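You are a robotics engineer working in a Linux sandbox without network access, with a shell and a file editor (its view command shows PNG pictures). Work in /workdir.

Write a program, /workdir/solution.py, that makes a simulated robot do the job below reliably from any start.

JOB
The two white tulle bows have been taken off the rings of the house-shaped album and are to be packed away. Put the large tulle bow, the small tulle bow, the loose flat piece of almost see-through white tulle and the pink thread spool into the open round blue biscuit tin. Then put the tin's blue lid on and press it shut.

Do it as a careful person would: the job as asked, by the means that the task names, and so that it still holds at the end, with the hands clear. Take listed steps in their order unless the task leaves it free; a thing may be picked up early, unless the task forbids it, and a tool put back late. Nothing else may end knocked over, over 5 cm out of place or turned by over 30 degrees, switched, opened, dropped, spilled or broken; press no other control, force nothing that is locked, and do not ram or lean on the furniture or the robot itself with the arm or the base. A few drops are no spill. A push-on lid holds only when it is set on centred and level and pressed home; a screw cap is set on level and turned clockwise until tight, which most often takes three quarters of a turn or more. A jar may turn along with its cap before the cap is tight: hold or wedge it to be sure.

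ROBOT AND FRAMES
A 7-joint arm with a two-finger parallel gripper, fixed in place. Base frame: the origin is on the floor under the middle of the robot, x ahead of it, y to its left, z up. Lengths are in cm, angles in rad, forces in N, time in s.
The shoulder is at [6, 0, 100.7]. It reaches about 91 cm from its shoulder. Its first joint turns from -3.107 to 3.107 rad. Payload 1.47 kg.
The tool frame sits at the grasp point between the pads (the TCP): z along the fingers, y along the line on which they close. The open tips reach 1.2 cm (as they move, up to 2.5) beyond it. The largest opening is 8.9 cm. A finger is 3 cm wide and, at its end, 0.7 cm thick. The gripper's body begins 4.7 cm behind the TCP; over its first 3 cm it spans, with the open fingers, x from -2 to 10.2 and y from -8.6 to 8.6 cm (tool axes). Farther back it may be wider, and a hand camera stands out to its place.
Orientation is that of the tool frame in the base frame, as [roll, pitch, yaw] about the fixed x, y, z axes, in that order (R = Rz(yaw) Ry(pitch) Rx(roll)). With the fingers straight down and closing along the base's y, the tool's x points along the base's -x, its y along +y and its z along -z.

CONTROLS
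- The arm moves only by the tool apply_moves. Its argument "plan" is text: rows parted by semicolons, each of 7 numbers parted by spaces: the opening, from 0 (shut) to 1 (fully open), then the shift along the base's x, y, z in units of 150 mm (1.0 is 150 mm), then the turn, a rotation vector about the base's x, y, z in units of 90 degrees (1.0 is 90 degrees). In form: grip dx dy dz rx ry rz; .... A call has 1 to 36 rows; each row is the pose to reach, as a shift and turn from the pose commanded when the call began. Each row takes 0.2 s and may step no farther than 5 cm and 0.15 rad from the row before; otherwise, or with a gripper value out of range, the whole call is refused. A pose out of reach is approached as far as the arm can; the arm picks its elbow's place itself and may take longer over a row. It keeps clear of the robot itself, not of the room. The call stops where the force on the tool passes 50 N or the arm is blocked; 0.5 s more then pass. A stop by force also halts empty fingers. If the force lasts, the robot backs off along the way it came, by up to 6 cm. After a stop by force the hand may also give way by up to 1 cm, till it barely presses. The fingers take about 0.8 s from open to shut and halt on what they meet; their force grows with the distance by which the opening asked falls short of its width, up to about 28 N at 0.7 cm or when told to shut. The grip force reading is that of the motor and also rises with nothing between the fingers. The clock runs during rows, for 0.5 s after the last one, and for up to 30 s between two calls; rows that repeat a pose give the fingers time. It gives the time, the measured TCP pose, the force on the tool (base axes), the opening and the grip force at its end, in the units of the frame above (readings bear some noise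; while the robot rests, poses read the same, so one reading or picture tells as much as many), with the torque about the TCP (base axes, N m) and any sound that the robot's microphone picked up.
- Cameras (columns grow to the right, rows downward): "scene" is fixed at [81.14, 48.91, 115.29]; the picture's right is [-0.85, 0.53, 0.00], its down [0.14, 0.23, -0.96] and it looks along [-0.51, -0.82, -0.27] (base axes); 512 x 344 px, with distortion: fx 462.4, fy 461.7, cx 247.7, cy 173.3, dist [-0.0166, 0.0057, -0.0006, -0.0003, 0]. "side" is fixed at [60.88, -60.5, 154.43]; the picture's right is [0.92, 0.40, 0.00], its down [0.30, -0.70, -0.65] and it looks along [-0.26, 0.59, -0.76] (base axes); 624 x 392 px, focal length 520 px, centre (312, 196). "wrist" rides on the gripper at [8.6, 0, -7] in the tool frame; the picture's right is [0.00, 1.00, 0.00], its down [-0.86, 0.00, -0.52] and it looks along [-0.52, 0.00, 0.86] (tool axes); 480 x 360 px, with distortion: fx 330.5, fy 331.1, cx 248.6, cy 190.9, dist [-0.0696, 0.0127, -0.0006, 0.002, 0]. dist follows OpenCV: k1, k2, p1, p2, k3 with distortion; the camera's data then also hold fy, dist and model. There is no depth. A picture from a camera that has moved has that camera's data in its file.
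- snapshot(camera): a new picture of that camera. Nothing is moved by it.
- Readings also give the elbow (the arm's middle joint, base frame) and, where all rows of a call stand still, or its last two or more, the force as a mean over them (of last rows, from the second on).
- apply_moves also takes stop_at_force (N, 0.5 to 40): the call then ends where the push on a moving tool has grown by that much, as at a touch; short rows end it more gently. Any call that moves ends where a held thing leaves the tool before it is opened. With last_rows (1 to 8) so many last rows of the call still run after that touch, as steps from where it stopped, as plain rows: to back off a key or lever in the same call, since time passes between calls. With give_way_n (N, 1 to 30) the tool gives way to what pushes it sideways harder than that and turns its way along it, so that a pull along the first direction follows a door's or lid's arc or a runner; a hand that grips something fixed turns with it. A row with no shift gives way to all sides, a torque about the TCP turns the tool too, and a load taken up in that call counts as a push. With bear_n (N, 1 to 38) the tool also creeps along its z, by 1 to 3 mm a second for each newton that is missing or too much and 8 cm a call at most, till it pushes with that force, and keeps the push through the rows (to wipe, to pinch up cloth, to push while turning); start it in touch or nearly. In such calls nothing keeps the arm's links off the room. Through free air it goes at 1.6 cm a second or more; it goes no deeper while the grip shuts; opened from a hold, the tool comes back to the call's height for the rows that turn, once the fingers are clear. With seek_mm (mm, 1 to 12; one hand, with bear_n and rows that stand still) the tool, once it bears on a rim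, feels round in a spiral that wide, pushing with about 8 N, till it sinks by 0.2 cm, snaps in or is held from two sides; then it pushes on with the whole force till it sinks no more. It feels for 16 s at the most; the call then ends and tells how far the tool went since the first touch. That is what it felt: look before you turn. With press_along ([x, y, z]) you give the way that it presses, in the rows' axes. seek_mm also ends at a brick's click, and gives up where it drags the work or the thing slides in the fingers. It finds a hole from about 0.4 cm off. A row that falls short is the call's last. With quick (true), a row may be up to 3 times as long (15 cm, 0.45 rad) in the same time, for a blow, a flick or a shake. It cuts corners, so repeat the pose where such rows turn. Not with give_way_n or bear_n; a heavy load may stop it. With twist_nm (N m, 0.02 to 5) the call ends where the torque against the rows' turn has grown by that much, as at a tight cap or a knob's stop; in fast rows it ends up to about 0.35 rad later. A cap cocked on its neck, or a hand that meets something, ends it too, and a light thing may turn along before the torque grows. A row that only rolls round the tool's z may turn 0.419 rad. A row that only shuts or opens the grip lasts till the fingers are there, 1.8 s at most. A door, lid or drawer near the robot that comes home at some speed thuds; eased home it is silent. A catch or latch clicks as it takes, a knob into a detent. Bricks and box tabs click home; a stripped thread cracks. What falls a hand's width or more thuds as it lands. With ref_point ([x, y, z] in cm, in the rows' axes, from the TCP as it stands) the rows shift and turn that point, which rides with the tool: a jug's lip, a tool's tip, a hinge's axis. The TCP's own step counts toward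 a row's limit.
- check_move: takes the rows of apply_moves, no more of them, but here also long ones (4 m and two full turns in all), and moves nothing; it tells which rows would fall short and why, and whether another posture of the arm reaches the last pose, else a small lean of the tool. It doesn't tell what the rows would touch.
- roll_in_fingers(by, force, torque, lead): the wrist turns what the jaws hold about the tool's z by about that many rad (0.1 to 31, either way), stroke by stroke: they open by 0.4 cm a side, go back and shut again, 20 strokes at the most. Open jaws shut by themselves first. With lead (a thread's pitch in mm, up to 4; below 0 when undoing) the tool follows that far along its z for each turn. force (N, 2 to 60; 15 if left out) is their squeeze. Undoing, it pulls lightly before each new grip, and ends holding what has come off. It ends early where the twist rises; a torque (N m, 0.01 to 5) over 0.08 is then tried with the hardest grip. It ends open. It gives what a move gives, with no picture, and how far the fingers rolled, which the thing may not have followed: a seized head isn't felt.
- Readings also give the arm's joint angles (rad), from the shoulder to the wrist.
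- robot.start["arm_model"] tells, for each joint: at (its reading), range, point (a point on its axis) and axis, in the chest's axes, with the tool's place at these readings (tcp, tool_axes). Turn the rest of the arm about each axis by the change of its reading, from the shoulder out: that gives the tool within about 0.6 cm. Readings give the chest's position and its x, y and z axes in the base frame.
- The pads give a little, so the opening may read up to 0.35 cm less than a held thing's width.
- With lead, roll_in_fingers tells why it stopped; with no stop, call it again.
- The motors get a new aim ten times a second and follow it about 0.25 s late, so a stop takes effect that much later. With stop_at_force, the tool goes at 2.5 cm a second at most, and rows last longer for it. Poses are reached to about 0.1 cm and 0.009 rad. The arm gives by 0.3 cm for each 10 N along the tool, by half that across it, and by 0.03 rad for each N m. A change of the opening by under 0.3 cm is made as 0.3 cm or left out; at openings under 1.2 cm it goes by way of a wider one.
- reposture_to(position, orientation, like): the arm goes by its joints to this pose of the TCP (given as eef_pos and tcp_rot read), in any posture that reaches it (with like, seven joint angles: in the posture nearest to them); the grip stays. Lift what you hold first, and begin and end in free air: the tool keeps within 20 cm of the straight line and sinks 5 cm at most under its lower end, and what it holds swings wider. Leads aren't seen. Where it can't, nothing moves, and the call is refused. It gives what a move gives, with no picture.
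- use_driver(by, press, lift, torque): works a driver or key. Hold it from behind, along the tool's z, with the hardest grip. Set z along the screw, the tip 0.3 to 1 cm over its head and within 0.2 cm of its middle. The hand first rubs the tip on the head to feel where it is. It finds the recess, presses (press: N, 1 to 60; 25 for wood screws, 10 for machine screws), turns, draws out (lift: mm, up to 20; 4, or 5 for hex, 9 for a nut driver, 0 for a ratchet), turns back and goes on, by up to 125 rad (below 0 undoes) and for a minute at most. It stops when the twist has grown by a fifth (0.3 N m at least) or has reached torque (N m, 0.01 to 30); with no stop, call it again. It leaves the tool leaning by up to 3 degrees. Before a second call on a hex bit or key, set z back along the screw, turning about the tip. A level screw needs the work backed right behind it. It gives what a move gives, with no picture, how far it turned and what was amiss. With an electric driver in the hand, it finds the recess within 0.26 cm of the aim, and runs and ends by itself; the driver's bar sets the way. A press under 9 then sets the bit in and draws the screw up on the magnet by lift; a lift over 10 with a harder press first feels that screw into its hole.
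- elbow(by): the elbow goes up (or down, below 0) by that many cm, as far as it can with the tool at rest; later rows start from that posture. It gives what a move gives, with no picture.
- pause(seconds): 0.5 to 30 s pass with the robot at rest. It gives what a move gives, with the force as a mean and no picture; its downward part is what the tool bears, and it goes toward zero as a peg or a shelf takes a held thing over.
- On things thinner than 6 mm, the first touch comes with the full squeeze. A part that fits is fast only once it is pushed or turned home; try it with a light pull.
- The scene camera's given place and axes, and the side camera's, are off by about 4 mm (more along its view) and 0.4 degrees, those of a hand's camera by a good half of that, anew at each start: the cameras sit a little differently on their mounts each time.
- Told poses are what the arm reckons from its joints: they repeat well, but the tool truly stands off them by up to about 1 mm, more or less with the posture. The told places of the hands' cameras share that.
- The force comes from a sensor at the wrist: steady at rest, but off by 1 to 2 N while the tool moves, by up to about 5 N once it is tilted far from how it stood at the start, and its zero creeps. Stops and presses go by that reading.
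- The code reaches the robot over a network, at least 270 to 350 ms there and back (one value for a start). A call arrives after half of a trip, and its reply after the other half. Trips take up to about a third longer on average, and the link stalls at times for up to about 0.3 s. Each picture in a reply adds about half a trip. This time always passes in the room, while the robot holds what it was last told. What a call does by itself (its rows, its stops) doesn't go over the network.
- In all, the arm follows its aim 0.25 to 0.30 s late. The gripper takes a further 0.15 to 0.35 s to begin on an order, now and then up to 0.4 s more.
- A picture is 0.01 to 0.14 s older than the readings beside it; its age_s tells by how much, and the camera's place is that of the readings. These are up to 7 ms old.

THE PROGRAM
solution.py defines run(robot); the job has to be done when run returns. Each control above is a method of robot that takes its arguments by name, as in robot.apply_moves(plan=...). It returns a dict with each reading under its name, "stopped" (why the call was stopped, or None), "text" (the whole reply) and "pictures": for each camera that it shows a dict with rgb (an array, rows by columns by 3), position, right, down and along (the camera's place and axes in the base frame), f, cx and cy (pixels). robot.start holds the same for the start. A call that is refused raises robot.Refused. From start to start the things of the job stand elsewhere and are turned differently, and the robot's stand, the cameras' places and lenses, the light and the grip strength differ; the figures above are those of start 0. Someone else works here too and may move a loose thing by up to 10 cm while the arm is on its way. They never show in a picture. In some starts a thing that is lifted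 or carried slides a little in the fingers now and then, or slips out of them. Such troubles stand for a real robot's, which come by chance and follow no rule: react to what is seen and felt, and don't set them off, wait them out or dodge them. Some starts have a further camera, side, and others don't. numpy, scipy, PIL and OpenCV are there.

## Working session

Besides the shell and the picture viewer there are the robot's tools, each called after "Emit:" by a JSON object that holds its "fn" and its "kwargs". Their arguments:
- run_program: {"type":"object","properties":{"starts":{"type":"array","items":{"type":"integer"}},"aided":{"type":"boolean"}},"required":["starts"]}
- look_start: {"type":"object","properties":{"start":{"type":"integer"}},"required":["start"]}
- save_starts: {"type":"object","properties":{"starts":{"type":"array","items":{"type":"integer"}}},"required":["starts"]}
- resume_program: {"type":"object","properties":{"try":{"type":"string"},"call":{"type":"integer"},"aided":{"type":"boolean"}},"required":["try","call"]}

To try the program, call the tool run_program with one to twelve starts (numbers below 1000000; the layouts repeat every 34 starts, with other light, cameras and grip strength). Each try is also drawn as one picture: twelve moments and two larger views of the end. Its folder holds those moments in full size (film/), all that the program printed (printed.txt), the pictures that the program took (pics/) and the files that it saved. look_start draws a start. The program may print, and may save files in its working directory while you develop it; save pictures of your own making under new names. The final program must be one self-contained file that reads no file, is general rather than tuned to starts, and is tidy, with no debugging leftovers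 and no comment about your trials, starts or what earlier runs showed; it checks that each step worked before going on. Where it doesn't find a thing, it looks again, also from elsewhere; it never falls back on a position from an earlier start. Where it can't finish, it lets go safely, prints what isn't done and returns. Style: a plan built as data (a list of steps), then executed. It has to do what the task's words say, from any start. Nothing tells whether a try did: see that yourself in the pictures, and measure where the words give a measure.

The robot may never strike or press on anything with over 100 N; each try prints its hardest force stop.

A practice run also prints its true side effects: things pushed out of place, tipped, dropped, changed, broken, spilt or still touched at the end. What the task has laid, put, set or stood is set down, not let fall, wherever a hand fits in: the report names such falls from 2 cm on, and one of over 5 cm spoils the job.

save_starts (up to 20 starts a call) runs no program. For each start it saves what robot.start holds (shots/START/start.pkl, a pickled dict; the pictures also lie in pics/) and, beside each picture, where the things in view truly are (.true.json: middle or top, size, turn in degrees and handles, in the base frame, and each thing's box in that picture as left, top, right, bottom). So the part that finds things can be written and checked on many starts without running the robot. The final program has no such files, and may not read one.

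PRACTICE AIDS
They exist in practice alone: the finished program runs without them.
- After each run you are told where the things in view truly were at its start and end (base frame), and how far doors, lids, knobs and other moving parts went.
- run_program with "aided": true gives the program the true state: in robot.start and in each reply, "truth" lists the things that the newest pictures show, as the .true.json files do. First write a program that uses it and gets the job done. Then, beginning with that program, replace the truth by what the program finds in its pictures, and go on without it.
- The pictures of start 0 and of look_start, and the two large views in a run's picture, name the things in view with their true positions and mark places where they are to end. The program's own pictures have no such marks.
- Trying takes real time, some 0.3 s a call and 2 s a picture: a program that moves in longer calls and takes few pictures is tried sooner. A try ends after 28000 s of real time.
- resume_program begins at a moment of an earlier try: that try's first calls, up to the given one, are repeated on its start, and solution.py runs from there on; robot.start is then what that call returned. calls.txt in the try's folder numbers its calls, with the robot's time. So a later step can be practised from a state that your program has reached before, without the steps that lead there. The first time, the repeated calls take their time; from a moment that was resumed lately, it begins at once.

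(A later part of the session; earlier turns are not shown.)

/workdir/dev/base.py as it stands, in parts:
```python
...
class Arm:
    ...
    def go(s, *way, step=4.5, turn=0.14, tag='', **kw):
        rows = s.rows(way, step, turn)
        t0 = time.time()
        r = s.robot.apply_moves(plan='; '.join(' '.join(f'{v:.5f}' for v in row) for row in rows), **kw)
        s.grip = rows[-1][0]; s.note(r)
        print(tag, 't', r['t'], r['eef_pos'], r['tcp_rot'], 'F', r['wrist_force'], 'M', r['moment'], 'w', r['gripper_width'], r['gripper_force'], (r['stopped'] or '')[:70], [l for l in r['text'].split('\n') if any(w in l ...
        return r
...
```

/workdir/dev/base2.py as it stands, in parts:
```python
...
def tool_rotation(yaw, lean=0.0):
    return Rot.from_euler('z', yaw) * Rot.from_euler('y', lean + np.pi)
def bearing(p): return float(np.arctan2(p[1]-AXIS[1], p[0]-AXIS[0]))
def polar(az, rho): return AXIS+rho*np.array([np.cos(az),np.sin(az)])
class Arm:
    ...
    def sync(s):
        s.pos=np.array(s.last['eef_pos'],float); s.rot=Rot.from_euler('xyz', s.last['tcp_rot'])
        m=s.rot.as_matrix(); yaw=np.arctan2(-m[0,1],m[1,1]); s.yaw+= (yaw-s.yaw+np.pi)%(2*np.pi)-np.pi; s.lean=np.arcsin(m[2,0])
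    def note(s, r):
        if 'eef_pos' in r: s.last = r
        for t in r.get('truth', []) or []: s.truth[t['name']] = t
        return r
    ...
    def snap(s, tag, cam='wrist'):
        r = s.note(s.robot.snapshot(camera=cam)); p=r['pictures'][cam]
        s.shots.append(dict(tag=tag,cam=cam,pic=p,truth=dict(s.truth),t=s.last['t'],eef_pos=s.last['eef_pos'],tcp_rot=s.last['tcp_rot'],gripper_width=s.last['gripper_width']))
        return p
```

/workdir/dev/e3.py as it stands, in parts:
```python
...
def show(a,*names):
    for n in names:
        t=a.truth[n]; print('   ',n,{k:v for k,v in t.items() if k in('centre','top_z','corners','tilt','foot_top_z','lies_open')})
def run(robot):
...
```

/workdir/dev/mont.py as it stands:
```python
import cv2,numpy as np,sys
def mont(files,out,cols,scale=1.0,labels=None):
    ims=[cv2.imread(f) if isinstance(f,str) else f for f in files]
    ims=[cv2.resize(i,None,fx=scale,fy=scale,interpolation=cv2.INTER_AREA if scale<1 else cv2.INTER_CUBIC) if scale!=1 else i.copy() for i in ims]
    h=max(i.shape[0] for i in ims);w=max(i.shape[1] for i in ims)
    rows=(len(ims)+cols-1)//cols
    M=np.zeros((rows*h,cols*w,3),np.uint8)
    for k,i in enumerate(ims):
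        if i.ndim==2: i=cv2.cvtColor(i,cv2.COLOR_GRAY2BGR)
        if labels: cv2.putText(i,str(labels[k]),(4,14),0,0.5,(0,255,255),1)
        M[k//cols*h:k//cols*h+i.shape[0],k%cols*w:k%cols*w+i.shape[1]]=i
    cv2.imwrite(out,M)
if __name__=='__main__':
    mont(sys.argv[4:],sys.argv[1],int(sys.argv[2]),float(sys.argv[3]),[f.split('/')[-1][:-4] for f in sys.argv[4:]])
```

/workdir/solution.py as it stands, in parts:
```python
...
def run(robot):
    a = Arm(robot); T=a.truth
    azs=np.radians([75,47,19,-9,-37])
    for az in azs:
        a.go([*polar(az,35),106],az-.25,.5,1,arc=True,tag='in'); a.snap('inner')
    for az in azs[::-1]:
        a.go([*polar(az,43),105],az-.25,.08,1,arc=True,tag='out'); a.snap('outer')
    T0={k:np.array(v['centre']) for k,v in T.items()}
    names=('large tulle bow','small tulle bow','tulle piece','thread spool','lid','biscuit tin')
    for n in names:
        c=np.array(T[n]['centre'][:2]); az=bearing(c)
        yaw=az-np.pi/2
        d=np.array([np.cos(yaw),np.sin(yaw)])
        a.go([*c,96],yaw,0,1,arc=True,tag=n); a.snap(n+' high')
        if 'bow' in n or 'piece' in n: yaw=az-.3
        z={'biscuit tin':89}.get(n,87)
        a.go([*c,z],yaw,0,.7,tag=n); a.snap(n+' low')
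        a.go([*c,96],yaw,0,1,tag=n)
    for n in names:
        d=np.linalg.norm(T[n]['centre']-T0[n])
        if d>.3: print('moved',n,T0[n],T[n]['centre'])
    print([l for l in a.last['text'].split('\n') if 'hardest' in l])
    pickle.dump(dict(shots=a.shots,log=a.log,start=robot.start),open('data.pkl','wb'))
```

```bash
cd /workdir/dev; cat > vis0.py <<'E'
import numpy as np, cv2, pickle, glob
from scipy.spatial.transform import Rotation as Rot
from mont import mont
TABLE_Z=76.0
def tip_reach(w): return float(np.interp(w,[0,1,3.1,4.4,6.4,8.9],[2.48,2.54,2.49,2.38,2.0,1.24]))
class View:
    def __init__(s,pic,reading=None):
        s.rgb=pic['rgb']; s.pos=np.array(pic['position'],float)
        s.axes=np.array([pic['right'],pic['down'],pic['along']],float)
        s.f=np.array([pic['f'],pic.get('fy',pic['f'])]); s.c=np.array([pic['cx'],pic['cy']]); s.dist=np.array(pic.get('dist',np.zeros(5)),float)
        s.free=np.ones(s.rgb.shape[:2],np.uint8)
        if reading:
            R=Rot.from_euler('xyz',reading['tcp_rot']); t=np.array(reading['eef_pos']); w=reading['gripper_width']; tip=tip_reach(w)
            for side in (-1,1):
                for (x,y0,y1,z0,z1) in ((1.8,-.25,1.1,tip-2.6,tip+.25),(1.9,-.3,1.8,tip-5,tip-2),(2.2,-.6,4.0,tip-7.5,tip-4)):
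                    P=np.array([[a,side*(w/2+b),c] for a in(-x,x) for b in(y0,y1) for c in(z0,z1)])
                    cv2.fillConvexPoly(s.free,cv2.convexHull(np.round(s.project(R.apply(P)+t,clip=False)).astype(np.int32)),0)
    def project(s,P,clip=True):
        q=(np.asarray(P)-s.pos)@s.axes.T
        z=np.maximum(q[...,2],.5); x,y=q[...,0]/z,q[...,1]/z; r2=x*x+y*y
        k1,k2,p1,p2,k3=s.dist; r=np.minimum(r2,1.5); g=1+r*(k1+r*(k2+r*k3))
        return np.stack([x*g+2*p1*x*y+p2*(r+2*x*x),y*g+p1*(r+2*y*y)+2*p2*x*y],-1)*s.f+s.c
    def sample(s,img,P):
        uv=s.project(P).astype(np.float32)
        return cv2.remap(img,uv[...,0],uv[...,1],cv2.INTER_LINEAR)
def grid(x0,x1,y0,y1,res,z):
    X,Y=np.meshgrid(np.arange(x0,x1,res),np.arange(y0,y1,res),indexing='ij'); return np.dstack([X,Y,np.full_like(X,z)])
def load(run):
    d=pickle.load(open(run+'/data.pkl','rb'))
    for s in d['shots']: s['view']=View(s['pic'],s if s['cam']=='wrist' else None)
    return d
if __name__=='__main__':
    ims=[];ch=[];lab=[]
    for run in sorted(glob.glob('../runs/006_*')):
        d=load(run); G=grid(12,78,-42,62,.25,76.2); acc=0;W=0;C=0
        for s in d['shots'][:10]:
            v=s['view']; im=v.sample(v.rgb.astype(np.float32),G); ok=v.sample(v.free.astype(np.float32),G)>.99
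            dd=G-v.pos; w=ok*(np.abs(dd[...,2])/np.linalg.norm(dd,axis=2))**4
            acc=acc+im*w[...,None]; W=W+w; C=C+w*np.log((im[...,2]+4)/(im[...,0]+4))
        im=acc/np.maximum(W,1e-6)[...,None]; C=C/np.maximum(W,1e-6)
        ims.append(im[...,::-1].astype(np.uint8)); ch.append(np.clip((C+.9)*255,0,255).astype(np.uint8)); lab.append(run.split('start')[1])
    mont(ims,'m.png',4,1,lab); mont(ch,'m2.png',4,1,lab)
E
python3 vis0.py
```

```text
(no output)
```

View /workdir/dev/m.png

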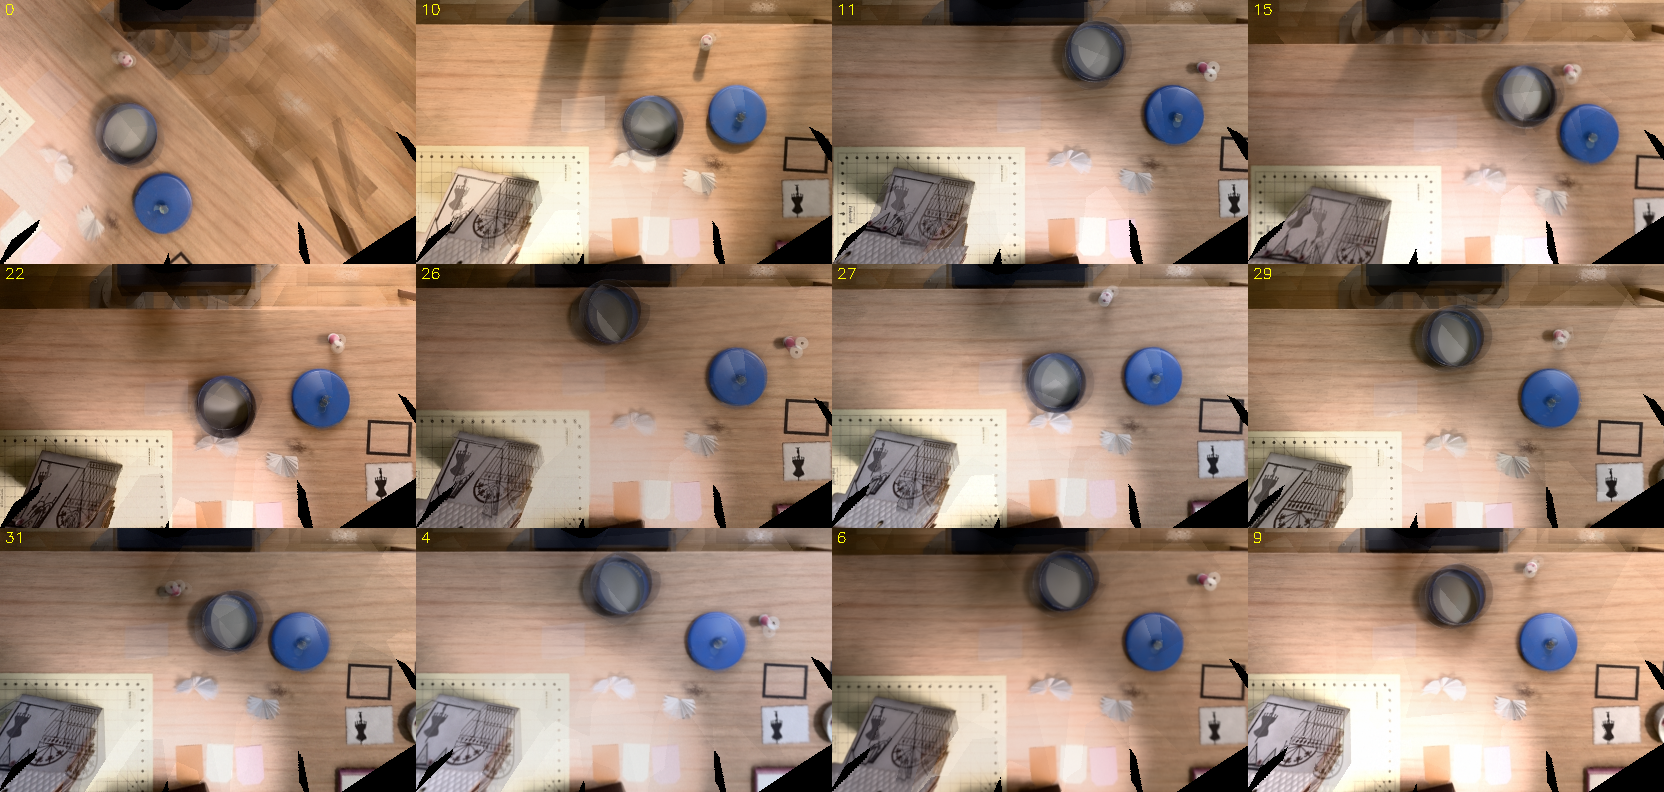

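View /workdir/dev/m2.png

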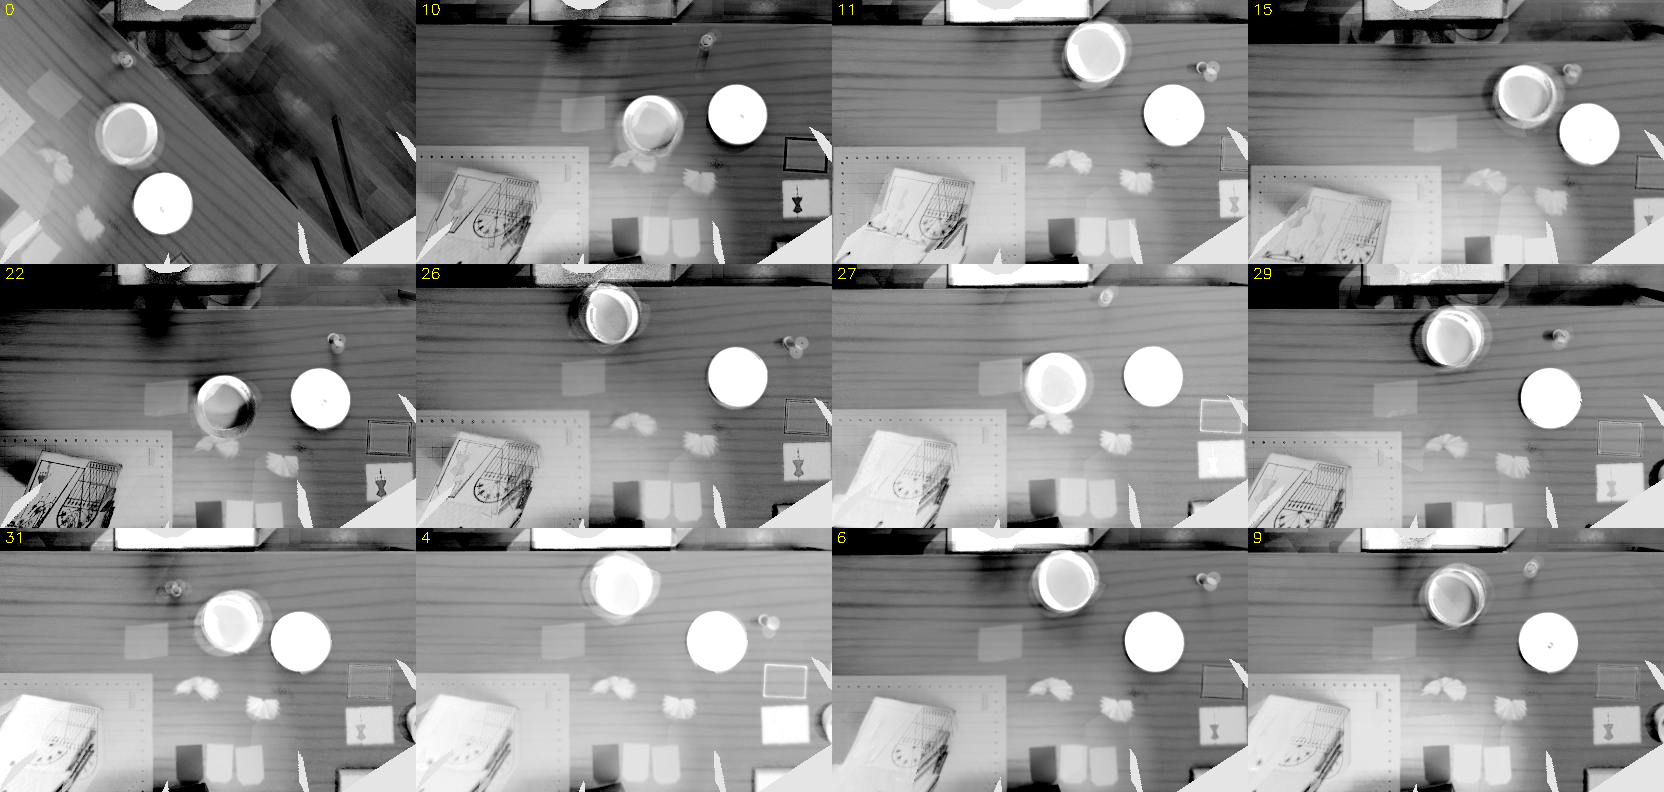

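```bash
cd /workdir; cat > dev/e5.py <<'E'
TAB=76.0
LOG=open('log.txt','w')
def log(*x): print(*x,file=LOG,flush=True)
def show(a,*names):
    for n in names:
        t=a.truth[n]; c=np.array(a.truth['biscuit tin']['centre'][:2]+[0])
        if 'corners' in t: log('   ',n,np.round(t['centre']-c,1),'top',t['top_z'],'open',t['lies_open'],'r',np.round(np.linalg.norm((t['own_corners']-c)[:,:2],axis=1),1),'z',np.array(t['own_corners'])[:,2])
        else: log('   ',n,np.round(t['centre']-c,1),t['tilt'],t['foot_top_z'])
def run(robot):
    a = Arm(robot); T=a.truth
    def go(*x,**k):
        t0=time.time(); r=a.go(*x,**k); log(k.get('tag',''),r['t'],r['eef_pos'],r['wrist_force'],r['gripper_width'],r['gripper_force'],(r['stopped'] or '')[:50],[l for l in r['text'].split('\n') if 'heard' in l or 'hardest' in l],round(time.time()-t0)); return r
    az=.35; R=tool_rotation(az-np.pi/2)
    r=a.note(robot.reposture_to(position=[*polar(az,36),110],orientation=list(R.as_euler('xyz')),like=[az,-.2,0,1.8,0,1.5,-np.pi/2])); log(r['text']); a.yaw=az-np.pi/2; a.sync()
    a.snap('s'); a.snap('s','side'); go(grip=0); go(yaw=az-.3,grip=1);a.snap('s')
    tin=np.array(T['biscuit tin']['centre'][:2])
    V={30.4:(0,6,6,6),25.4:(0,4,4,5),42.5:(0,7.5,7.5,7.5),33.6:(1,4,4,4)}[tin[0]]
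    py=bearing(tin)-np.pi/2; d=np.array([np.cos(py),np.sin(py)]); e=np.array([-d[1],d[0]])
    names=('large tulle bow','small tulle bow','tulle piece')
    for name,w,off in zip(names,V[1:],(3,2.2,-1.5)):
        b=np.array(T[name]['centre'][:2]); across=V[0] and 'bow' in name
        yaw=-np.pi/2 if across else min(0,bearing(b)-.15)
        go([*b,88],yaw,0,w/8.88,arc=True); a.snap(name+' hover')
        go([*b,79.3]); go([*b,77],step=.6,stop_at_force=3,tag='touch')
        go(grip=0,bear_n=4,tag='pinch'); a.snap(name+' pinched')
        go([*b,88],tag='lift'); show(a,name)
        y2=py+(np.pi/2-np.pi if across else 0)
        go([*tin,88],y2,arc=True,tag='carry'); a.snap(name+' over'); show(a,name)
        go([*tin,80.5]); go([*(tin+d*off),79.3])
        go(grip=.4,tag='open'); a.snap(name+' let go')
        go([*(tin+d*off),90],step=3); a.snap(name+' in'); show(a,*names[:names.index(name)+1])
    b = np.array(T['thread spool']['centre'][:2])
    go([*b,86],bearing(b)-np.pi/2,0,.6,arc=True); a.snap('spool hover'); b = np.array(T['thread spool']['centre'][:2]); go([*b,86])
    go([*b,80.2],step=2.5); go(grip=0,tag='shut'); go([*b,87])
    p=tin-d*3.3
    go([*p,87],py,arc=True); a.snap('spool over'); go([*p,82]); go([*p,79.5],step=.5,stop_at_force=4,tag='set'); show(a,'thread spool')
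    go(grip=.45); go([*p,90],step=3); a.snap('spool in'); a.snap('spool in','scene'); show(a,*names,'thread spool')
    b = np.array(T['lid']['centre'][:2])
    go([*b,86],bearing(b)-np.pi/2,0,.55,arc=True); a.snap('lid hover'); b = np.array(T['lid']['centre'][:2]); go([*b,86])
    go([*b,80.45],step=2.5); go(grip=0,tag='shut'); go([*b,89]); a.snap('lid held')
    go([*(tin+d*4),94],py,arc=True); a.snap('lid check'); tin=np.array(T['biscuit tin']['centre'][:2])
    go([*tin,88]); go([*tin,86.2]); go([*tin,83],step=.4,stop_at_force=8,tag='seat'); a.snap('seated'); show(a,'lid')
    go(bear_n=30,tag='press'); a.snap('pressed'); show(a,'lid')
    go(a.pos+[0,0,1],grip=.5); go(a.pos+[0,0,10]); a.snap('end'); show(a,'lid')
    pickle.dump(dict(shots=a.shots,log=a.log,start=robot.start),open('data.pkl','wb'))
E
cat dev/base2.py dev/e5.py > solution.py
```

```text
(no output)
```

Emit:
{"fn": "run_program", "kwargs": {"starts": [5,6,10,13], "aided": true}}

```text
start 5: the program ran to its end; ended at 114 s after 83 calls; force stops 0; side effects: none; picture: runs/007_start5/film.png
truly, at the start (base frame, cm): tulle piece middle [45.4, -0.3, 76.3], its own corners [[40.8, 5.1, 76.0], [41.6, -5.6, 76.0], [49.8, -5.6, 76.0], [49.0, 5.1, 76.0]], 100% lying open; biscuit tin middle [30.4, 14.2, 78.5], turned 19.0 degrees; thread spool middle [30.1, 34.3, 78.1], turned -73.0 degrees; large tulle bow middle [56.4, 12.0, 77.2], its own corners [[58.1, 6.4, 77.7], [54.1, 12.9, 76.4], [59.1, 15.5, 77.3], [57.6, 17.7, 78.1]], 49% lying open; small tulle bow middle [61.0, 28.8, 76.7], its own corners [[62.9, 30.7, 79.1], [63.2, 28.7, 78.8], [62.6, 26.4, 78.4], [62.3, 32.0, 78.7]], 35% lying open; large tulle bow knot middle [65.3, -18.0, 95.4], turned to 0.0 degrees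 (shut 0.0, open 188.0); album cover middle [62.9, -22.0, 86.0], turned to 24.8 degrees (shut 0.0, open 255.0); striped album page middle [66.0, -22.0, 84.7], turned to 9.2 degrees (shut 0.0, open 255.0); flowered album page middle [66.5, -22.5, 85.0], turned to 9.6 degrees (shut 0.0, open 255.0); card tag middle [66.6, -17.6, 82.5], turned -100.0 degrees; dotted album page middle [68.3, -22.7, 85.0], turned to 2.8 degrees (shut 0.0, open 255.0); mini album middle [68.1, -22.8, 86.6], turned -90.0 degrees
truly, at the end (base frame, cm): tulle piece middle [29.9, 13.9, 77.6], its own corners [[28.9, 20.4, 76.5], [24.4, 12.4, 78.5], [31.3, 8.1, 79.8], [35.1, 15.2, 77.9]], 87% lying open; biscuit tin middle [30.4, 14.2, 78.5], turned 19.0 degrees; thread spool middle [28.7, 17.2, 78.6], turned -103.0 degrees; large tulle bow middle [32.7, 11.6, 77.2], its own corners [[30.0, 8.3, 79.1], [33.7, 14.0, 76.4], [34.1, 9.3, 79.7], [34.8, 12.4, 80.5]], 43% lying open; small tulle bow middle [26.9, 10.4, 78.4], its own corners [[29.1, 12.4, 76.9], [29.3, 9.1, 77.4], [28.5, 10.0, 76.7], [26.9, 13.1, 76.4]], 23% lying open; lid middle [30.4, 14.2, 81.3], turned -104.0 degrees
truly, parts that move: large tulle bow knot turns from 0 (shut) to 188 (open) degrees: 0 at the start, 0 to 0 on the way, 0 at the end; album cover turns from 0 (shut) to 255 (open) degrees: 24.8 at the start, 24.8 to 24.8 on the way, 24.8 at the end; striped album page turns from 0 (shut) to 255 (open) degrees: 9.2 at the start, 9.2 to 9.2 on the way, 9.2 at the end; flowered album page turns from 0 (shut) to 255 (open) degrees: 9.6 at the start, 9.6 to 9.6 on the way, 9.6 at the end; dotted album page turns from 0 (shut) to 255 (open) degrees: 2.8 at the start, 2.8 to 2.8 on the way, 2.8 at the end; desk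 lamp head turns from 0 (shut) to 50 (open) degrees: 0 at the start, 0 to 0 on the way, 0 at the end
lift [56.4 12.  88. ] -0.0 err 0.64 0.01 
lift [61.  28.8 88. ] 0.0 err 0.65 0.0 
carry [30.4 14.2 88. ] -1.04 err 0.33 0.0 
 [30.4 14.2 85.1] -1.05 err 0.64 0.0

start 6: the program ran to its end; ended at 117 s after 83 calls; force stops 0; side effects: none; picture: runs/007_start6/film.png
truly, at the start (base frame, cm): tulle piece middle [40.4, -0.3, 76.3], its own corners [[35.8, 5.1, 76.0], [36.6, -5.6, 76.0], [44.8, -5.6, 76.0], [44.0, 5.1, 76.0]], 100% lying open; biscuit tin middle [25.4, 16.3, 78.5], turned -147.0 degrees; thread spool middle [24.7, 50.3, 78.1], turned -125.0 degrees; large tulle bow middle [51.4, 12.0, 77.2], its own corners [[53.1, 6.4, 77.7], [49.1, 12.9, 76.4], [54.1, 15.5, 77.3], [52.6, 17.7, 78.1]], 49% lying open; small tulle bow middle [56.0, 28.8, 76.7], its own corners [[57.9, 30.8, 79.1], [58.2, 28.7, 78.8], [57.6, 26.4, 78.4], [57.3, 32.0, 78.7]], 35% lying open; large tulle bow knot middle [60.3, -18.0, 95.4], turned to 0.0 degrees (shut 0.0, open 188.0); album cover middle [57.9, -22.0, 86.0], turned to 24.8 degrees (shut 0.0, open 255.0); flowered album page middle [61.5, -22.5, 85.0], turned to 9.6 degrees (shut 0.0, open 255.0); dotted album page middle [63.3, -22.7, 85.0], turned to 2.8 degrees (shut 0.0, open 255.0); mini album middle [63.1, -22.8, 86.6], turned -90.0 degrees
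truly, at the end (base frame, cm): tulle piece middle [25.1, 16.6, 78.1], its own corners [[23.5, 22.4, 77.8], [20.0, 14.3, 79.7], [27.5, 12.1, 81.2], [30.1, 18.9, 79.0]], 83% lying open; biscuit tin middle [25.3, 16.3, 78.5], turned -147.0 degrees; thread spool middle [23.3, 18.8, 78.6], turned -154.0 degrees; large tulle bow middle [27.8, 13.0, 77.0], its own corners [[22.9, 11.2, 78.6], [27.2, 14.9, 76.7], [31.2, 14.4, 78.8], [30.8, 15.9, 80.1]], 39% lying open; small tulle bow middle [24.6, 14.4, 77.1], its own corners [[27.9, 14.7, 78.2], [26.9, 14.3, 79.2], [25.9, 13.0, 79.6], [27.9, 15.7, 78.0]], 37% lying open; lid middle [25.3, 16.2, 81.4], turned -98.0 degrees
truly, parts that move: large tulle bow knot turns from 0 (shut) to 188 (open) degrees: 0 at the start, 0 to 0 on the way, 0 at the end; album cover turns from 0 (shut) to 255 (open) degrees: 24.8 at the start, 24.8 to 24.8 on the way, 24.8 at the end; flowered album page turns from 0 (shut) to 255 (open) degrees: 9.6 at the start, 9.6 to 9.6 on the way, 9.6 at the end; dotted album page turns from 0 (shut) to 255 (open) degrees: 2.8 at the start, 2.8 to 2.8 on the way, 2.8 at the end; desk lamp head turns from 0 (shut) to 50 (open) degrees: 0 at the start, 0 to 0 on the way, 0 at the end; striped album page turns from 0 (shut) to 255 (open) degrees: 9.2 at the start, 9.2 to 9.2 on the way, 9.2 at the end; punch lever turns from 0 (shut) to 32 (open) degrees: -0 at the start, -0 to -0 on the way, -0 at the end
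 [25.4 16.3 85.2] -0.87 err 0.62 0.0

start 10: the program ran to its end; ended at 115 s after 83 calls; force stops 0; side effects: none; picture: runs/007_start10/film.png
truly, at the start (base frame, cm): tulle piece middle [40.4, -0.3, 76.3], its own corners [[35.8, 5.1, 76.0], [36.6, -5.6, 76.0], [44.8, -5.6, 76.0], [44.0, 5.1, 76.0]], 100% lying open; biscuit tin middle [42.5, 16.6, 78.5], turned 15.0 degrees; thread spool middle [21.9, 30.5, 78.1], turned -124.0 degrees; large tulle bow middle [51.4, 12.0, 77.2], its own corners [[53.1, 6.4, 77.7], [49.1, 12.9, 76.4], [54.1, 15.5, 77.3], [52.6, 17.7, 78.1]], 49% lying open; small tulle bow middle [56.0, 28.8, 76.7], its own corners [[57.9, 30.8, 79.1], [58.2, 28.7, 78.8], [57.6, 26.4, 78.4], [57.3, 32.0, 78.7]], 35% lying open; large tulle bow knot middle [60.3, -18.0, 95.4], turned to 0.0 degrees (shut 0.0, open 188.0); album cover middle [57.9, -22.0, 86.0], turned to 24.8 degrees (shut 0.0, open 255.0); card tag middle [61.6, -17.6, 82.5], turned -100.0 degrees; striped album page middle [61.0, -22.0, 84.7], turned to 9.2 degrees (shut 0.0, open 255.0); flowered album page middle [61.5, -22.5, 85.0], turned to 9.6 degrees (shut 0.0, open 255.0); dotted album page middle [63.3, -22.7, 85.0], turned to 2.8 degrees (shut 0.0, open 255.0); mini album middle [63.1, -22.8, 86.6], turned -90.0 degrees; card tag middle [71.2, 10.5, 76.1], turned -87.0 degrees; glue bottle middle [81.7, 2.7, 85.5], turned -77.0 degrees; card tag middle [70.8, 18.0, 76.1], turned -92.0 degrees; desk caddy middle [83.2, 7.4, 86.5], turned -77.0 degrees
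truly, at the end (base frame, cm): tulle piece middle [43.0, 14.7, 78.0], its own corners [[43.4, 20.7, 76.7], [38.4, 13.2, 78.4], [45.5, 10.8, 77.2], [47.6, 14.2, 78.5]], 73% lying open; biscuit tin middle [42.5, 16.6, 78.5], turned 15.0 degrees; thread spool middle [41.1, 19.5, 78.6], turned -164.0 degrees; large tulle bow middle [42.4, 15.2, 76.7], its own corners [[41.2, 10.6, 78.2], [43.0, 18.0, 76.4], [45.9, 13.0, 76.9], [47.3, 16.0, 78.7]], 64% lying open; small tulle bow middle [37.4, 16.2, 79.0], its own corners [[37.9, 13.2, 77.2], [37.1, 14.4, 76.8], [36.7, 16.0, 76.4], [40.4, 15.3, 77.6]], 18% lying open; lid middle [42.5, 16.6, 81.3], turned -114.0 degrees; card tag middle [70.8, 18.0, 76.1], turned -92.0 degrees; card tag middle [71.2, 10.5, 76.1], turned -87.0 degrees; card tag middle [71.3, 25.6, 76.1], turned -86.0 degrees; large tulle bow knot middle [60.3, -18.0, 95.4], turned to 0.0 degrees (shut 0.0, open 188.0); card tag middle [61.6, -17.6, 82.5], turned -100.0 degrees; album cover middle [57.9, -22.0, 86.0], turned to 24.8 degrees (shut 0.0, open 255.0); glue bottle middle [81.7, 2.7, 85.5], turned -77.0 degrees; desk caddy middle [83.2, 7.4, 86.5], turned -77.0 degrees; window frame middle [50.4, 55.5, 76.1], turned -93.0 degrees; striped album page middle [61.0, -22.0, 84.7], turned to 9.2 degrees (shut 0.0, open 255.0)
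truly, parts that move: large tulle bow knot turns from 0 (shut) to 188 (open) degrees: 0 at the start, 0 to 0 on the way, 0 at the end; album cover turns from 0 (shut) to 255 (open) degrees: 24.8 at the start, 24.8 to 24.8 on the way, 24.8 at the end; striped album page turns from 0 (shut) to 255 (open) degrees: 9.2 at the start, 9.2 to 9.2 on the way, 9.2 at the end; flowered album page turns from 0 (shut) to 255 (open) degrees: 9.6 at the start, 9.6 to 9.6 on the way, 9.6 at the end; dotted album page turns from 0 (shut) to 255 (open) degrees: 2.8 at the start, 2.8 to 2.8 on the way, 2.8 at the end; punch lever turns from 0 (shut) to 32 (open) degrees: -0 at the start, -0 to -0 on the way, -0 at the end
lift [51.4 12.  88. ] 0.0 err 0.96 0.01 
 [42.5 16.6 85. ] -1.14 err 0.61 0.0

start 13: the program ran to its end; ended at 120 s after 83 calls; force stops 0; side effects: none; picture: runs/007_start13/film.png
truly, at the start (base frame, cm): tulle piece middle [45.4, -0.3, 76.3], its own corners [[40.8, 5.1, 76.0], [41.6, -5.6, 76.0], [49.8, -5.6, 76.0], [49.0, 5.1, 76.0]], 100% lying open; biscuit tin middle [33.6, 16.2, 78.5], turned 39.0 degrees; thread spool middle [32.2, 50.2, 78.1], turned 72.0 degrees; large tulle bow middle [56.4, 12.0, 77.2], its own corners [[58.1, 6.4, 77.7], [54.1, 12.9, 76.4], [59.1, 15.5, 77.3], [57.6, 17.7, 78.1]], 49% lying open; small tulle bow middle [61.0, 28.9, 76.7], its own corners [[62.9, 30.8, 79.1], [63.2, 28.7, 78.8], [62.6, 26.4, 78.4], [62.3, 32.0, 78.7]], 35% lying open; large tulle bow knot middle [65.3, -18.0, 95.4], turned to 0.0 degrees (shut 0.0, open 188.0); album cover middle [62.9, -22.0, 86.0], turned to 24.8 degrees (shut 0.0, open 255.0); striped album page middle [66.1, -22.0, 84.7], turned to 9.2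 degrees (shut 0.0, open 255.0); flowered album page middle [66.6, -22.4, 85.0], turned to 9.6 degrees (shut 0.0, open 255.0); card tag middle [66.6, -17.6, 82.5], turned -100.0 degrees; dotted album page middle [68.3, -22.7, 85.0], turned to 2.8 degrees (shut 0.0, open 255.0); mini album middle [68.1, -22.8, 86.6], turned -90.0 degrees; pink photo flap middle [65.6, -26.6, 82.9], turned to -0.0 degrees (shut 0.0, open 165.0)
truly, at the end (base frame, cm): tulle piece middle [32.8, 15.4, 77.9], its own corners [[30.8, 21.2, 76.4], [27.8, 13.7, 76.4], [33.7, 9.6, 80.0], [35.6, 18.1, 80.5]], 78% lying open; biscuit tin middle [33.7, 16.1, 78.5], turned 39.0 degrees; thread spool middle [32.0, 19.2, 78.6], turned 41.0 degrees; large tulle bow middle [35.5, 13.0, 77.1], its own corners [[30.0, 11.0, 77.8], [37.1, 11.7, 76.5], [37.2, 16.5, 78.9], [40.0, 17.1, 76.4]], 42% lying open; small tulle bow middle [38.0, 17.1, 78.4], its own corners [[35.3, 17.4, 79.6], [35.4, 18.1, 79.1], [35.9, 19.4, 78.6], [37.4, 13.9, 81.1]], 29% lying open; lid middle [33.7, 16.1, 81.3], turned -104.0 degrees
truly, parts that move: large tulle bow knot turns from 0 (shut) to 188 (open) degrees: 0 at the start, 0 to 0 on the way, 0 at the end; album cover turns from 0 (shut) to 255 (open) degrees: 24.8 at the start, 24.8 to 24.8 on the way, 24.8 at the end; striped album page turns from 0 (shut) to 255 (open) degrees: 9.2 at the start, 9.2 to 9.2 on the way, 9.2 at the end; flowered album page turns from 0 (shut) to 255 (open) degrees: 9.6 at the start, 9.6 to 9.6 on the way, 9.6 at the end; dotted album page turns from 0 (shut) to 255 (open) degrees: 2.8 at the start, 2.8 to 2.8 on the way, 2.8 at the end; pink photo flap turns from 0 (shut) to 165 (open) degrees: -0 at the start, -0 to -0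 on the way, -0 at the end; desk lamp head turns from 0 (shut) to 50 (open) degrees: 0 at the start, 0 to 0 on the way, 0 at the end; glue gun switch turns from -12 (shut) to 12 (open) degrees: -12 at the start, -12 to -12 on the way, -12 at the end
lift [61.  28.9 88. ] -1.57 err 0.4 0.0 
 [33.7 16.1 85. ] -1.04 err 0.57 0.01
```

```bash
cd /workdir; for s in 5 6 10 13; do echo == $s; grep -E "^(pinch|seat|press|set|shut|joint a|    )" runs/007_start$s/log.txt | sed 's/tulle//; s/stopped in row/row/; s/the force on the tool changed.*[a-z]  *\[/[/' | cut -c1-130 | awk '!seen[$0]++' | grep -vE "^    (large|small| piece).* (8[5-9]|9.)\.[0-9]\] top" ; done; cd dev; cat > shw.py <<'E'
import sys,pickle
from mont import mont
def shw(runs,pick,cols,scale,out='m.png'):
    ims=[];lab=[]
    for r in runs:
        d=pickle.load(open(f'../runs/{r}/data.pkl','rb'))
        for s in d['shots']:
            if pick(s): ims.append(s['pic']['rgb'][...,::-1].copy()); lab.append(r[4:]+' '+s['tag'])
    mont(ims,out,cols,scale,lab)
E
python3 -c "
from shw import *
shw([f'007_start{s}' for s in (5,6,10,13)],lambda s:s['cam']=='wrist' and (s['tag'].endswith(' in') or s['tag'] in('lid check','large tulle bow over')),6,.66)"
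```

```text
== 5
joint angles: [0.497, -0.396, -0.115, 2.044, -0.042, 1.491, -1.525]
pinch 18.5 [56.66, 11.98, 78.69] [-0.2, -0.2, 8.8] 1.56 1.3  [] 11
    large  bow [ 1.1 -2.1 77.6] top 79.1 open 0.51 r [6.2 0.3 6.  5.1] z [77.  77.5 77.6 77.8]
pinch 37.3 [61.24, 28.94, 78.55] [-2.0, -1.2, 13.4] 2.89 4.9  [] 7
    large  bow [ 0.8 -2.5 77.1] top 80.1 open 0.49 r [6.2 1.7 6.  4.6] z [78.5 76.7 78.4 80. ]
    small  bow [-2.6 -1.8 78.2] top 79.3 open 0.26 r [1.5 3.8 2.5 0.9] z [79.  77.2 76.7 77.5]
pinch 61.5 [45.51, -0.25, 78.61] [-0.2, -1.2, 3.9] 0.2 4.0  [] 14
    large  bow [ 1.5 -2.5 77.2] top 80.8 open 0.46 r [6.  2.8 6.  4.6] z [78.1 76.6 79.2 80.5]
    small  bow [-3.9 -3.1 78.3] top 79.9 open 0.24 r [1.8 4.8 4.3 3.6] z [77.  77.1 76.5 76.5]
     piece [-0.3  1.  78.7] top 81.3 open 0.69 r [6.4 5.2 4.8 4.5] z [76.4 76.7 78.2 77.7]
shut 81.4 [34.79, 27.07, 80.3] [-0.2, -0.1, 0.1] 2.73 28.1  [] 2
set 87.8 [28.79, 17.07, 80.71] [-0.1, 0.0, 1.2] 2.73 27.5 row 5: [] 12
    thread spool [-1.7  2.9 78.6] 0 [76.4, 80.7]
    large  bow [ 2.2 -2.7 77.3] top 81.4 open 0.43 r [6.1 3.3 5.9 4.8] z [78.9 76.4 80.  80.8]
    small  bow [-3.5 -3.8 78.4] top 80.1 open 0.24 r [2.2 5.2 4.6 3.8] z [76.9 77.4 76.7 76.4]
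     piece [-0.5 -0.3 77.6] top 79.8 open 0.87 r [6.4 6.3 6.3 4.8] z [76.5 78.4 79.8 77.8]
shut 99.5 [45.0, 38.03, 80.45] [-0.2, -0.6, 0.1] 2.07 28.2  [] 2
seat 108.8 [30.45, 14.23, 84.14] [-0.4, -0.2, -1.6] 2.07 27.7 row 9: [] 10
    lid [ 0.   0.  81.4] 0 [79.7, 83.1]
press 110.2 [30.45, 14.21, 84.01] [-4.1, -2.9, 12.6] 2.07 27.7  ['heard: snap'] 4
    lid [ 0.   0.  81.3] 0 [79.6, 83.0]
== 6
joint angles: [0.496, -0.393, -0.113, 2.042, -0.045, 1.494, -1.527]
pinch 17.9 [51.53, 12.02, 78.68] [0.1, 0.0, 3.9] 0.18 11.4  [] 15
    large  bow [ 1.8 -1.7 77.1] top 79.4 open 0.42 r [5.2 1.  5.1 6.1] z [78.1 77.2 76.5 78.2]
pinch 38.3 [56.02, 28.82, 78.63] [0.4, 0.4, 3.4] 0.3 6.8  [] 11
    small  bow [-0.1  0.  86. ] top 88.7 open 0.2 r [2.8 2.6 2.6 2.4] z [88.7 88.6 87.8 84.2]
    large  bow [ 3.5 -2.5 77.1] top 80.5 open 0.39 r [5.  2.8 6.3 5.4] z [78.5 76.7 79.3 80.4]
    small  bow [ 0.7 -1.1 77.9] top 81.1 open 0.33 r [3.3 3.3 4.  4.1] z [81.1 80.6 79.6 77.2]
pinch 57.8 [40.55, -0.21, 78.59] [-0.2, 0.1, 5.7] 0.37 3.8  [] 4
    large  bow [ 2.3 -3.3 77. ] top 80.1 open 0.4 r [5.8 2.2 6.1 5.3] z [78.3 76.8 78.6 80.1]
    small  bow [-1.  -2.1 77.1] top 79.7 open 0.37 r [2.8 2.6 3.5 2.3] z [78.2 79.  79.5 78.2]
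     piece [-0.8  0.  78. ] top 80.7 open 0.82 r [6.5 6.3 5.7 4.8] z [76.6 78.1 79.8 78.3]
shut 79.4 [24.63, 50.15, 80.12] [-0.2, 0.2, 0.5] 2.74 28.0  [] 2
set 87.8 [23.33, 18.8, 80.54] [0.1, 0.3, 0.8] 2.74 27.2 row 5: [] 13
    thread spool [-2.1  2.5 78.6] 0 [76.4, 80.7]
    large  bow [ 2.6 -3.3 77. ] top 80.1 open 0.39 r [5.5 2.4 6.2 5.5] z [78.6 76.7 78.8 80.1]
    small  bow [-0.7 -1.9 77.2] top 79.8 open 0.37 r [3.1 2.5 3.3 2.7] z [78.2 79.2 79.6 78.1]
     piece [-0.2  0.4 78.2] top 81.6 open 0.82 r [6.4 5.7 4.5 5.5] z [77.8 79.7 81.6 78.9]
    thread spool [-2.   2.6 78.6] 0 [76.4, 80.7]
shut 101.0 [39.95, 37.91, 80.44] [0.0, -1.1, 2.0] 2.07 28.3  [] 3
seat 110.8 [25.39, 16.26, 84.16] [-0.2, 0.1, 1.3] 2.07 28.2 row 8: [] 11
    lid [ 0.1  0.  81.4] 0 [79.7, 83.1]
press 112.3 [25.36, 16.27, 84.03] [-2.9, -0.5, 10.6] 2.07 27.6  ['heard: snap'] 4
    lid [ 0.   0.  81.3] 0 [79.6, 83.0]
    lid [ 0.  -0.1 81.4] 0 [79.7, 83.1]
== 10
joint angles: [0.504, -0.398, -0.119, 2.049, -0.049, 1.489, -1.518]
pinch 16.7 [51.87, 12.03, 78.61] [-0.5, -0.8, 14.8] 0.43 6.9  [] 16
    large  bow [ 0.9 -1.  79. ] top 80.8 open 0.4 r [4.9 1.7 4.9 5. ] z [78.9 78.3 78.5 76.5]
pinch 41.5 [56.03, 28.87, 78.51] [0.0, -0.1, 3.0] 0.29 5.7  [] 42
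    large  bow [ 0.9 -1.3 76.9] top 78.9 open 0.64 r [5.3 1.7 5.5 5.7] z [78.9 76.5 77.2 78.4]
    small  bow [-1.6  1.6 78.1] top 81.3 open 0.17 r [3.6 3.4 3.4 1.4] z [81.3 80.7 80.  81. ]
pinch 63.1 [40.37, -0.31, 78.57] [0.4, 0.1, 4.0] 0.17 28.2  [] 9
    large  bow [-1.8  0.8 76.7] top 78.4 open 0.65 r [5.1 3.8 2.2 3.8] z [78.4 76.5 76.6 77.9]
    small  bow [-3.4  3.2 79.5] top 81.0 open 0.18 r [4.8 5.3 5.7 1.9] z [80.1 79.1 77.9 78.3]
     piece [-0.6 -0.6 79. ] top 82.0 open 0.71 r [5.5 5.  6.  4.2] z [79.1 80.4 76.5 77.4]
shut 81.5 [21.86, 30.48, 80.06] [0.2, 0.2, 0.3] 2.71 28.2  [] 1
set 88.6 [41.12, 19.65, 80.67] [0.1, 0.6, 1.0] 2.71 27.7 row 5: [] 18
    thread spool [-1.4  2.9 78.6] 2 [76.4, 80.8]
    large  bow [ 0.  -1.4 76.7] top 78.9 open 0.62 r [5.9 1.5 5.  4.9] z [78.4 76.4 76.9 78.7]
    small  bow [-4.7 -0.3 79. ] top 80.7 open 0.17 r [5.7 5.8 5.6 2.4] z [77.4 77.  76.5 77.4]
     piece [ 0.3 -1.7 78.7] top 82.8 open 0.68 r [4.3 5.5 6.4 5. ] z [76.7 78.1 78.9 80.5]
    thread spool [-1.4  3.  78.6] 4 [76.4, 80.9]
shut 100.0 [39.99, 37.93, 80.39] [0.2, 0.3, 0.2] 2.09 28.1  [] 2
seat 109.7 [42.52, 16.6, 84.0] [0.0, 0.0, 1.2] 2.04 27.8 row 9: ['heard: snap'] 13
    lid [ 0.   0.  81.3] 0 [79.6, 83.0]
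press 111.2 [42.53, 16.6, 84.0] [-3.8, -2.5, 13.2] 2.04 27.6  [] 6
== 13
joint angles: [0.476, -0.391, -0.099, 2.042, -0.038, 1.492, -1.531]
pinch 19.6 [56.37, 11.98, 78.41] [-4.1, -0.7, 5.3] 0.28 5.8  [] 10
    large  bow [22.9 -4.  88. ] top 90.3 open 0.32 r [25.4 23.  23.8 23. ] z [87.2 86.3 87.  90.3]
    large  bow [ 1.4 -1.4 77.6] top 80.6 open 0.42 r [5.7 4.3 4.  5.9] z [78.6 76.7 80.2 77.6]
pinch 44.0 [61.06, 29.02, 78.49] [-0.7, 0.5, 4.0] 0.24 7.2  [] 115
    small  bow [27.2 12.6 86. ] top 88.9 open 0.19 r [30.2 29.8 29.3 30.9] z [88.6 88.6 88.2 88. ]
    large  bow [ 0.7 -1.1 77.2] top 79.9 open 0.41 r [4.5 3.4 3.4 6.3] z [79.  76.5 79.5 76.8]
    small  bow [ 1.8  1.9 78. ] top 81.5 open 0.25 r [1.2 0.5 1.3 5.4] z [80.7 80.2 79.3 81.2]
pinch 65.9 [45.64, -0.15, 78.54] [-0.2, 0.0, 5.7] 0.32 2.2  [] 3
     piece [ 11.4 -16.6  84.4] top 87.0 open 0.51 r [15.6 20.4 25.2 19.4] z [84.5 82.7 82.2 81.9]
     piece [-0.3  0.3 84.5] top 87.1 open 0.54 r [6.4 4.9 4.7 3.1] z [84.5 83.1 82.  81.9]
    large  bow [ 1.5 -2.9 77.1] top 79.2 open 0.42 r [6.  5.2 3.  5.9] z [78.3 76.5 78.9 76.6]
    small  bow [ 3.7  1.4 78.7] top 82.4 open 0.27 r [2.2 2.7 4.  4.3] z [80.2 79.5 78.8 82.4]
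     piece [-1.4  0.1 79. ] top 82.4 open 0.74 r [6.4 6.3 5.9 4. ] z [76.6 76.4 79.9 81.7]
shut 85.8 [32.21, 50.15, 80.05] [-0.7, -0.1, -0.2] 2.72 28.1  [] 1
set 93.2 [31.92, 19.08, 80.51] [-0.8, -0.2, 1.5] 2.72 27.7 row 5: [] 12
    thread spool [-1.6  3.  78.6] 0 [76.4, 80.7]
    large  bow [ 1.9 -3.1 77.1] top 79.2 open 0.42 r [6.2 5.5 3.6 6.4] z [77.8 76.5 78.9 76.5]
    small  bow [ 4.3  1.  78.5] top 81.8 open 0.27 r [2.  2.5 3.9 4.4] z [79.6 79.1 78.6 81.8]
     piece [-0.9 -0.7 77.8] top 80.6 open 0.78 r [5.8 6.3 6.4 2.8] z [76.4 76.4 80.  80.6]
    thread spool [-1.6  3.1 78.6] 0 [76.4, 80.7]
shut 104.0 [44.96, 37.94, 80.38] [-0.7, -0.2, -0.5] 2.09 28.2  [] 2
seat 114.2 [33.66, 16.09, 83.98] [-0.4, -0.3, -1.3] 2.09 28.0 row 9: [] 12
    lid [ 0.   0.  81.3] 0 [79.6, 83.1]
press 115.7 [33.64, 16.09, 83.98] [-5.2, -2.9, 12.2] 2.09 27.9  ['heard: snap'] 6
    lid [ 0.   0.  81.3] 0 [79.6, 83.0]
```

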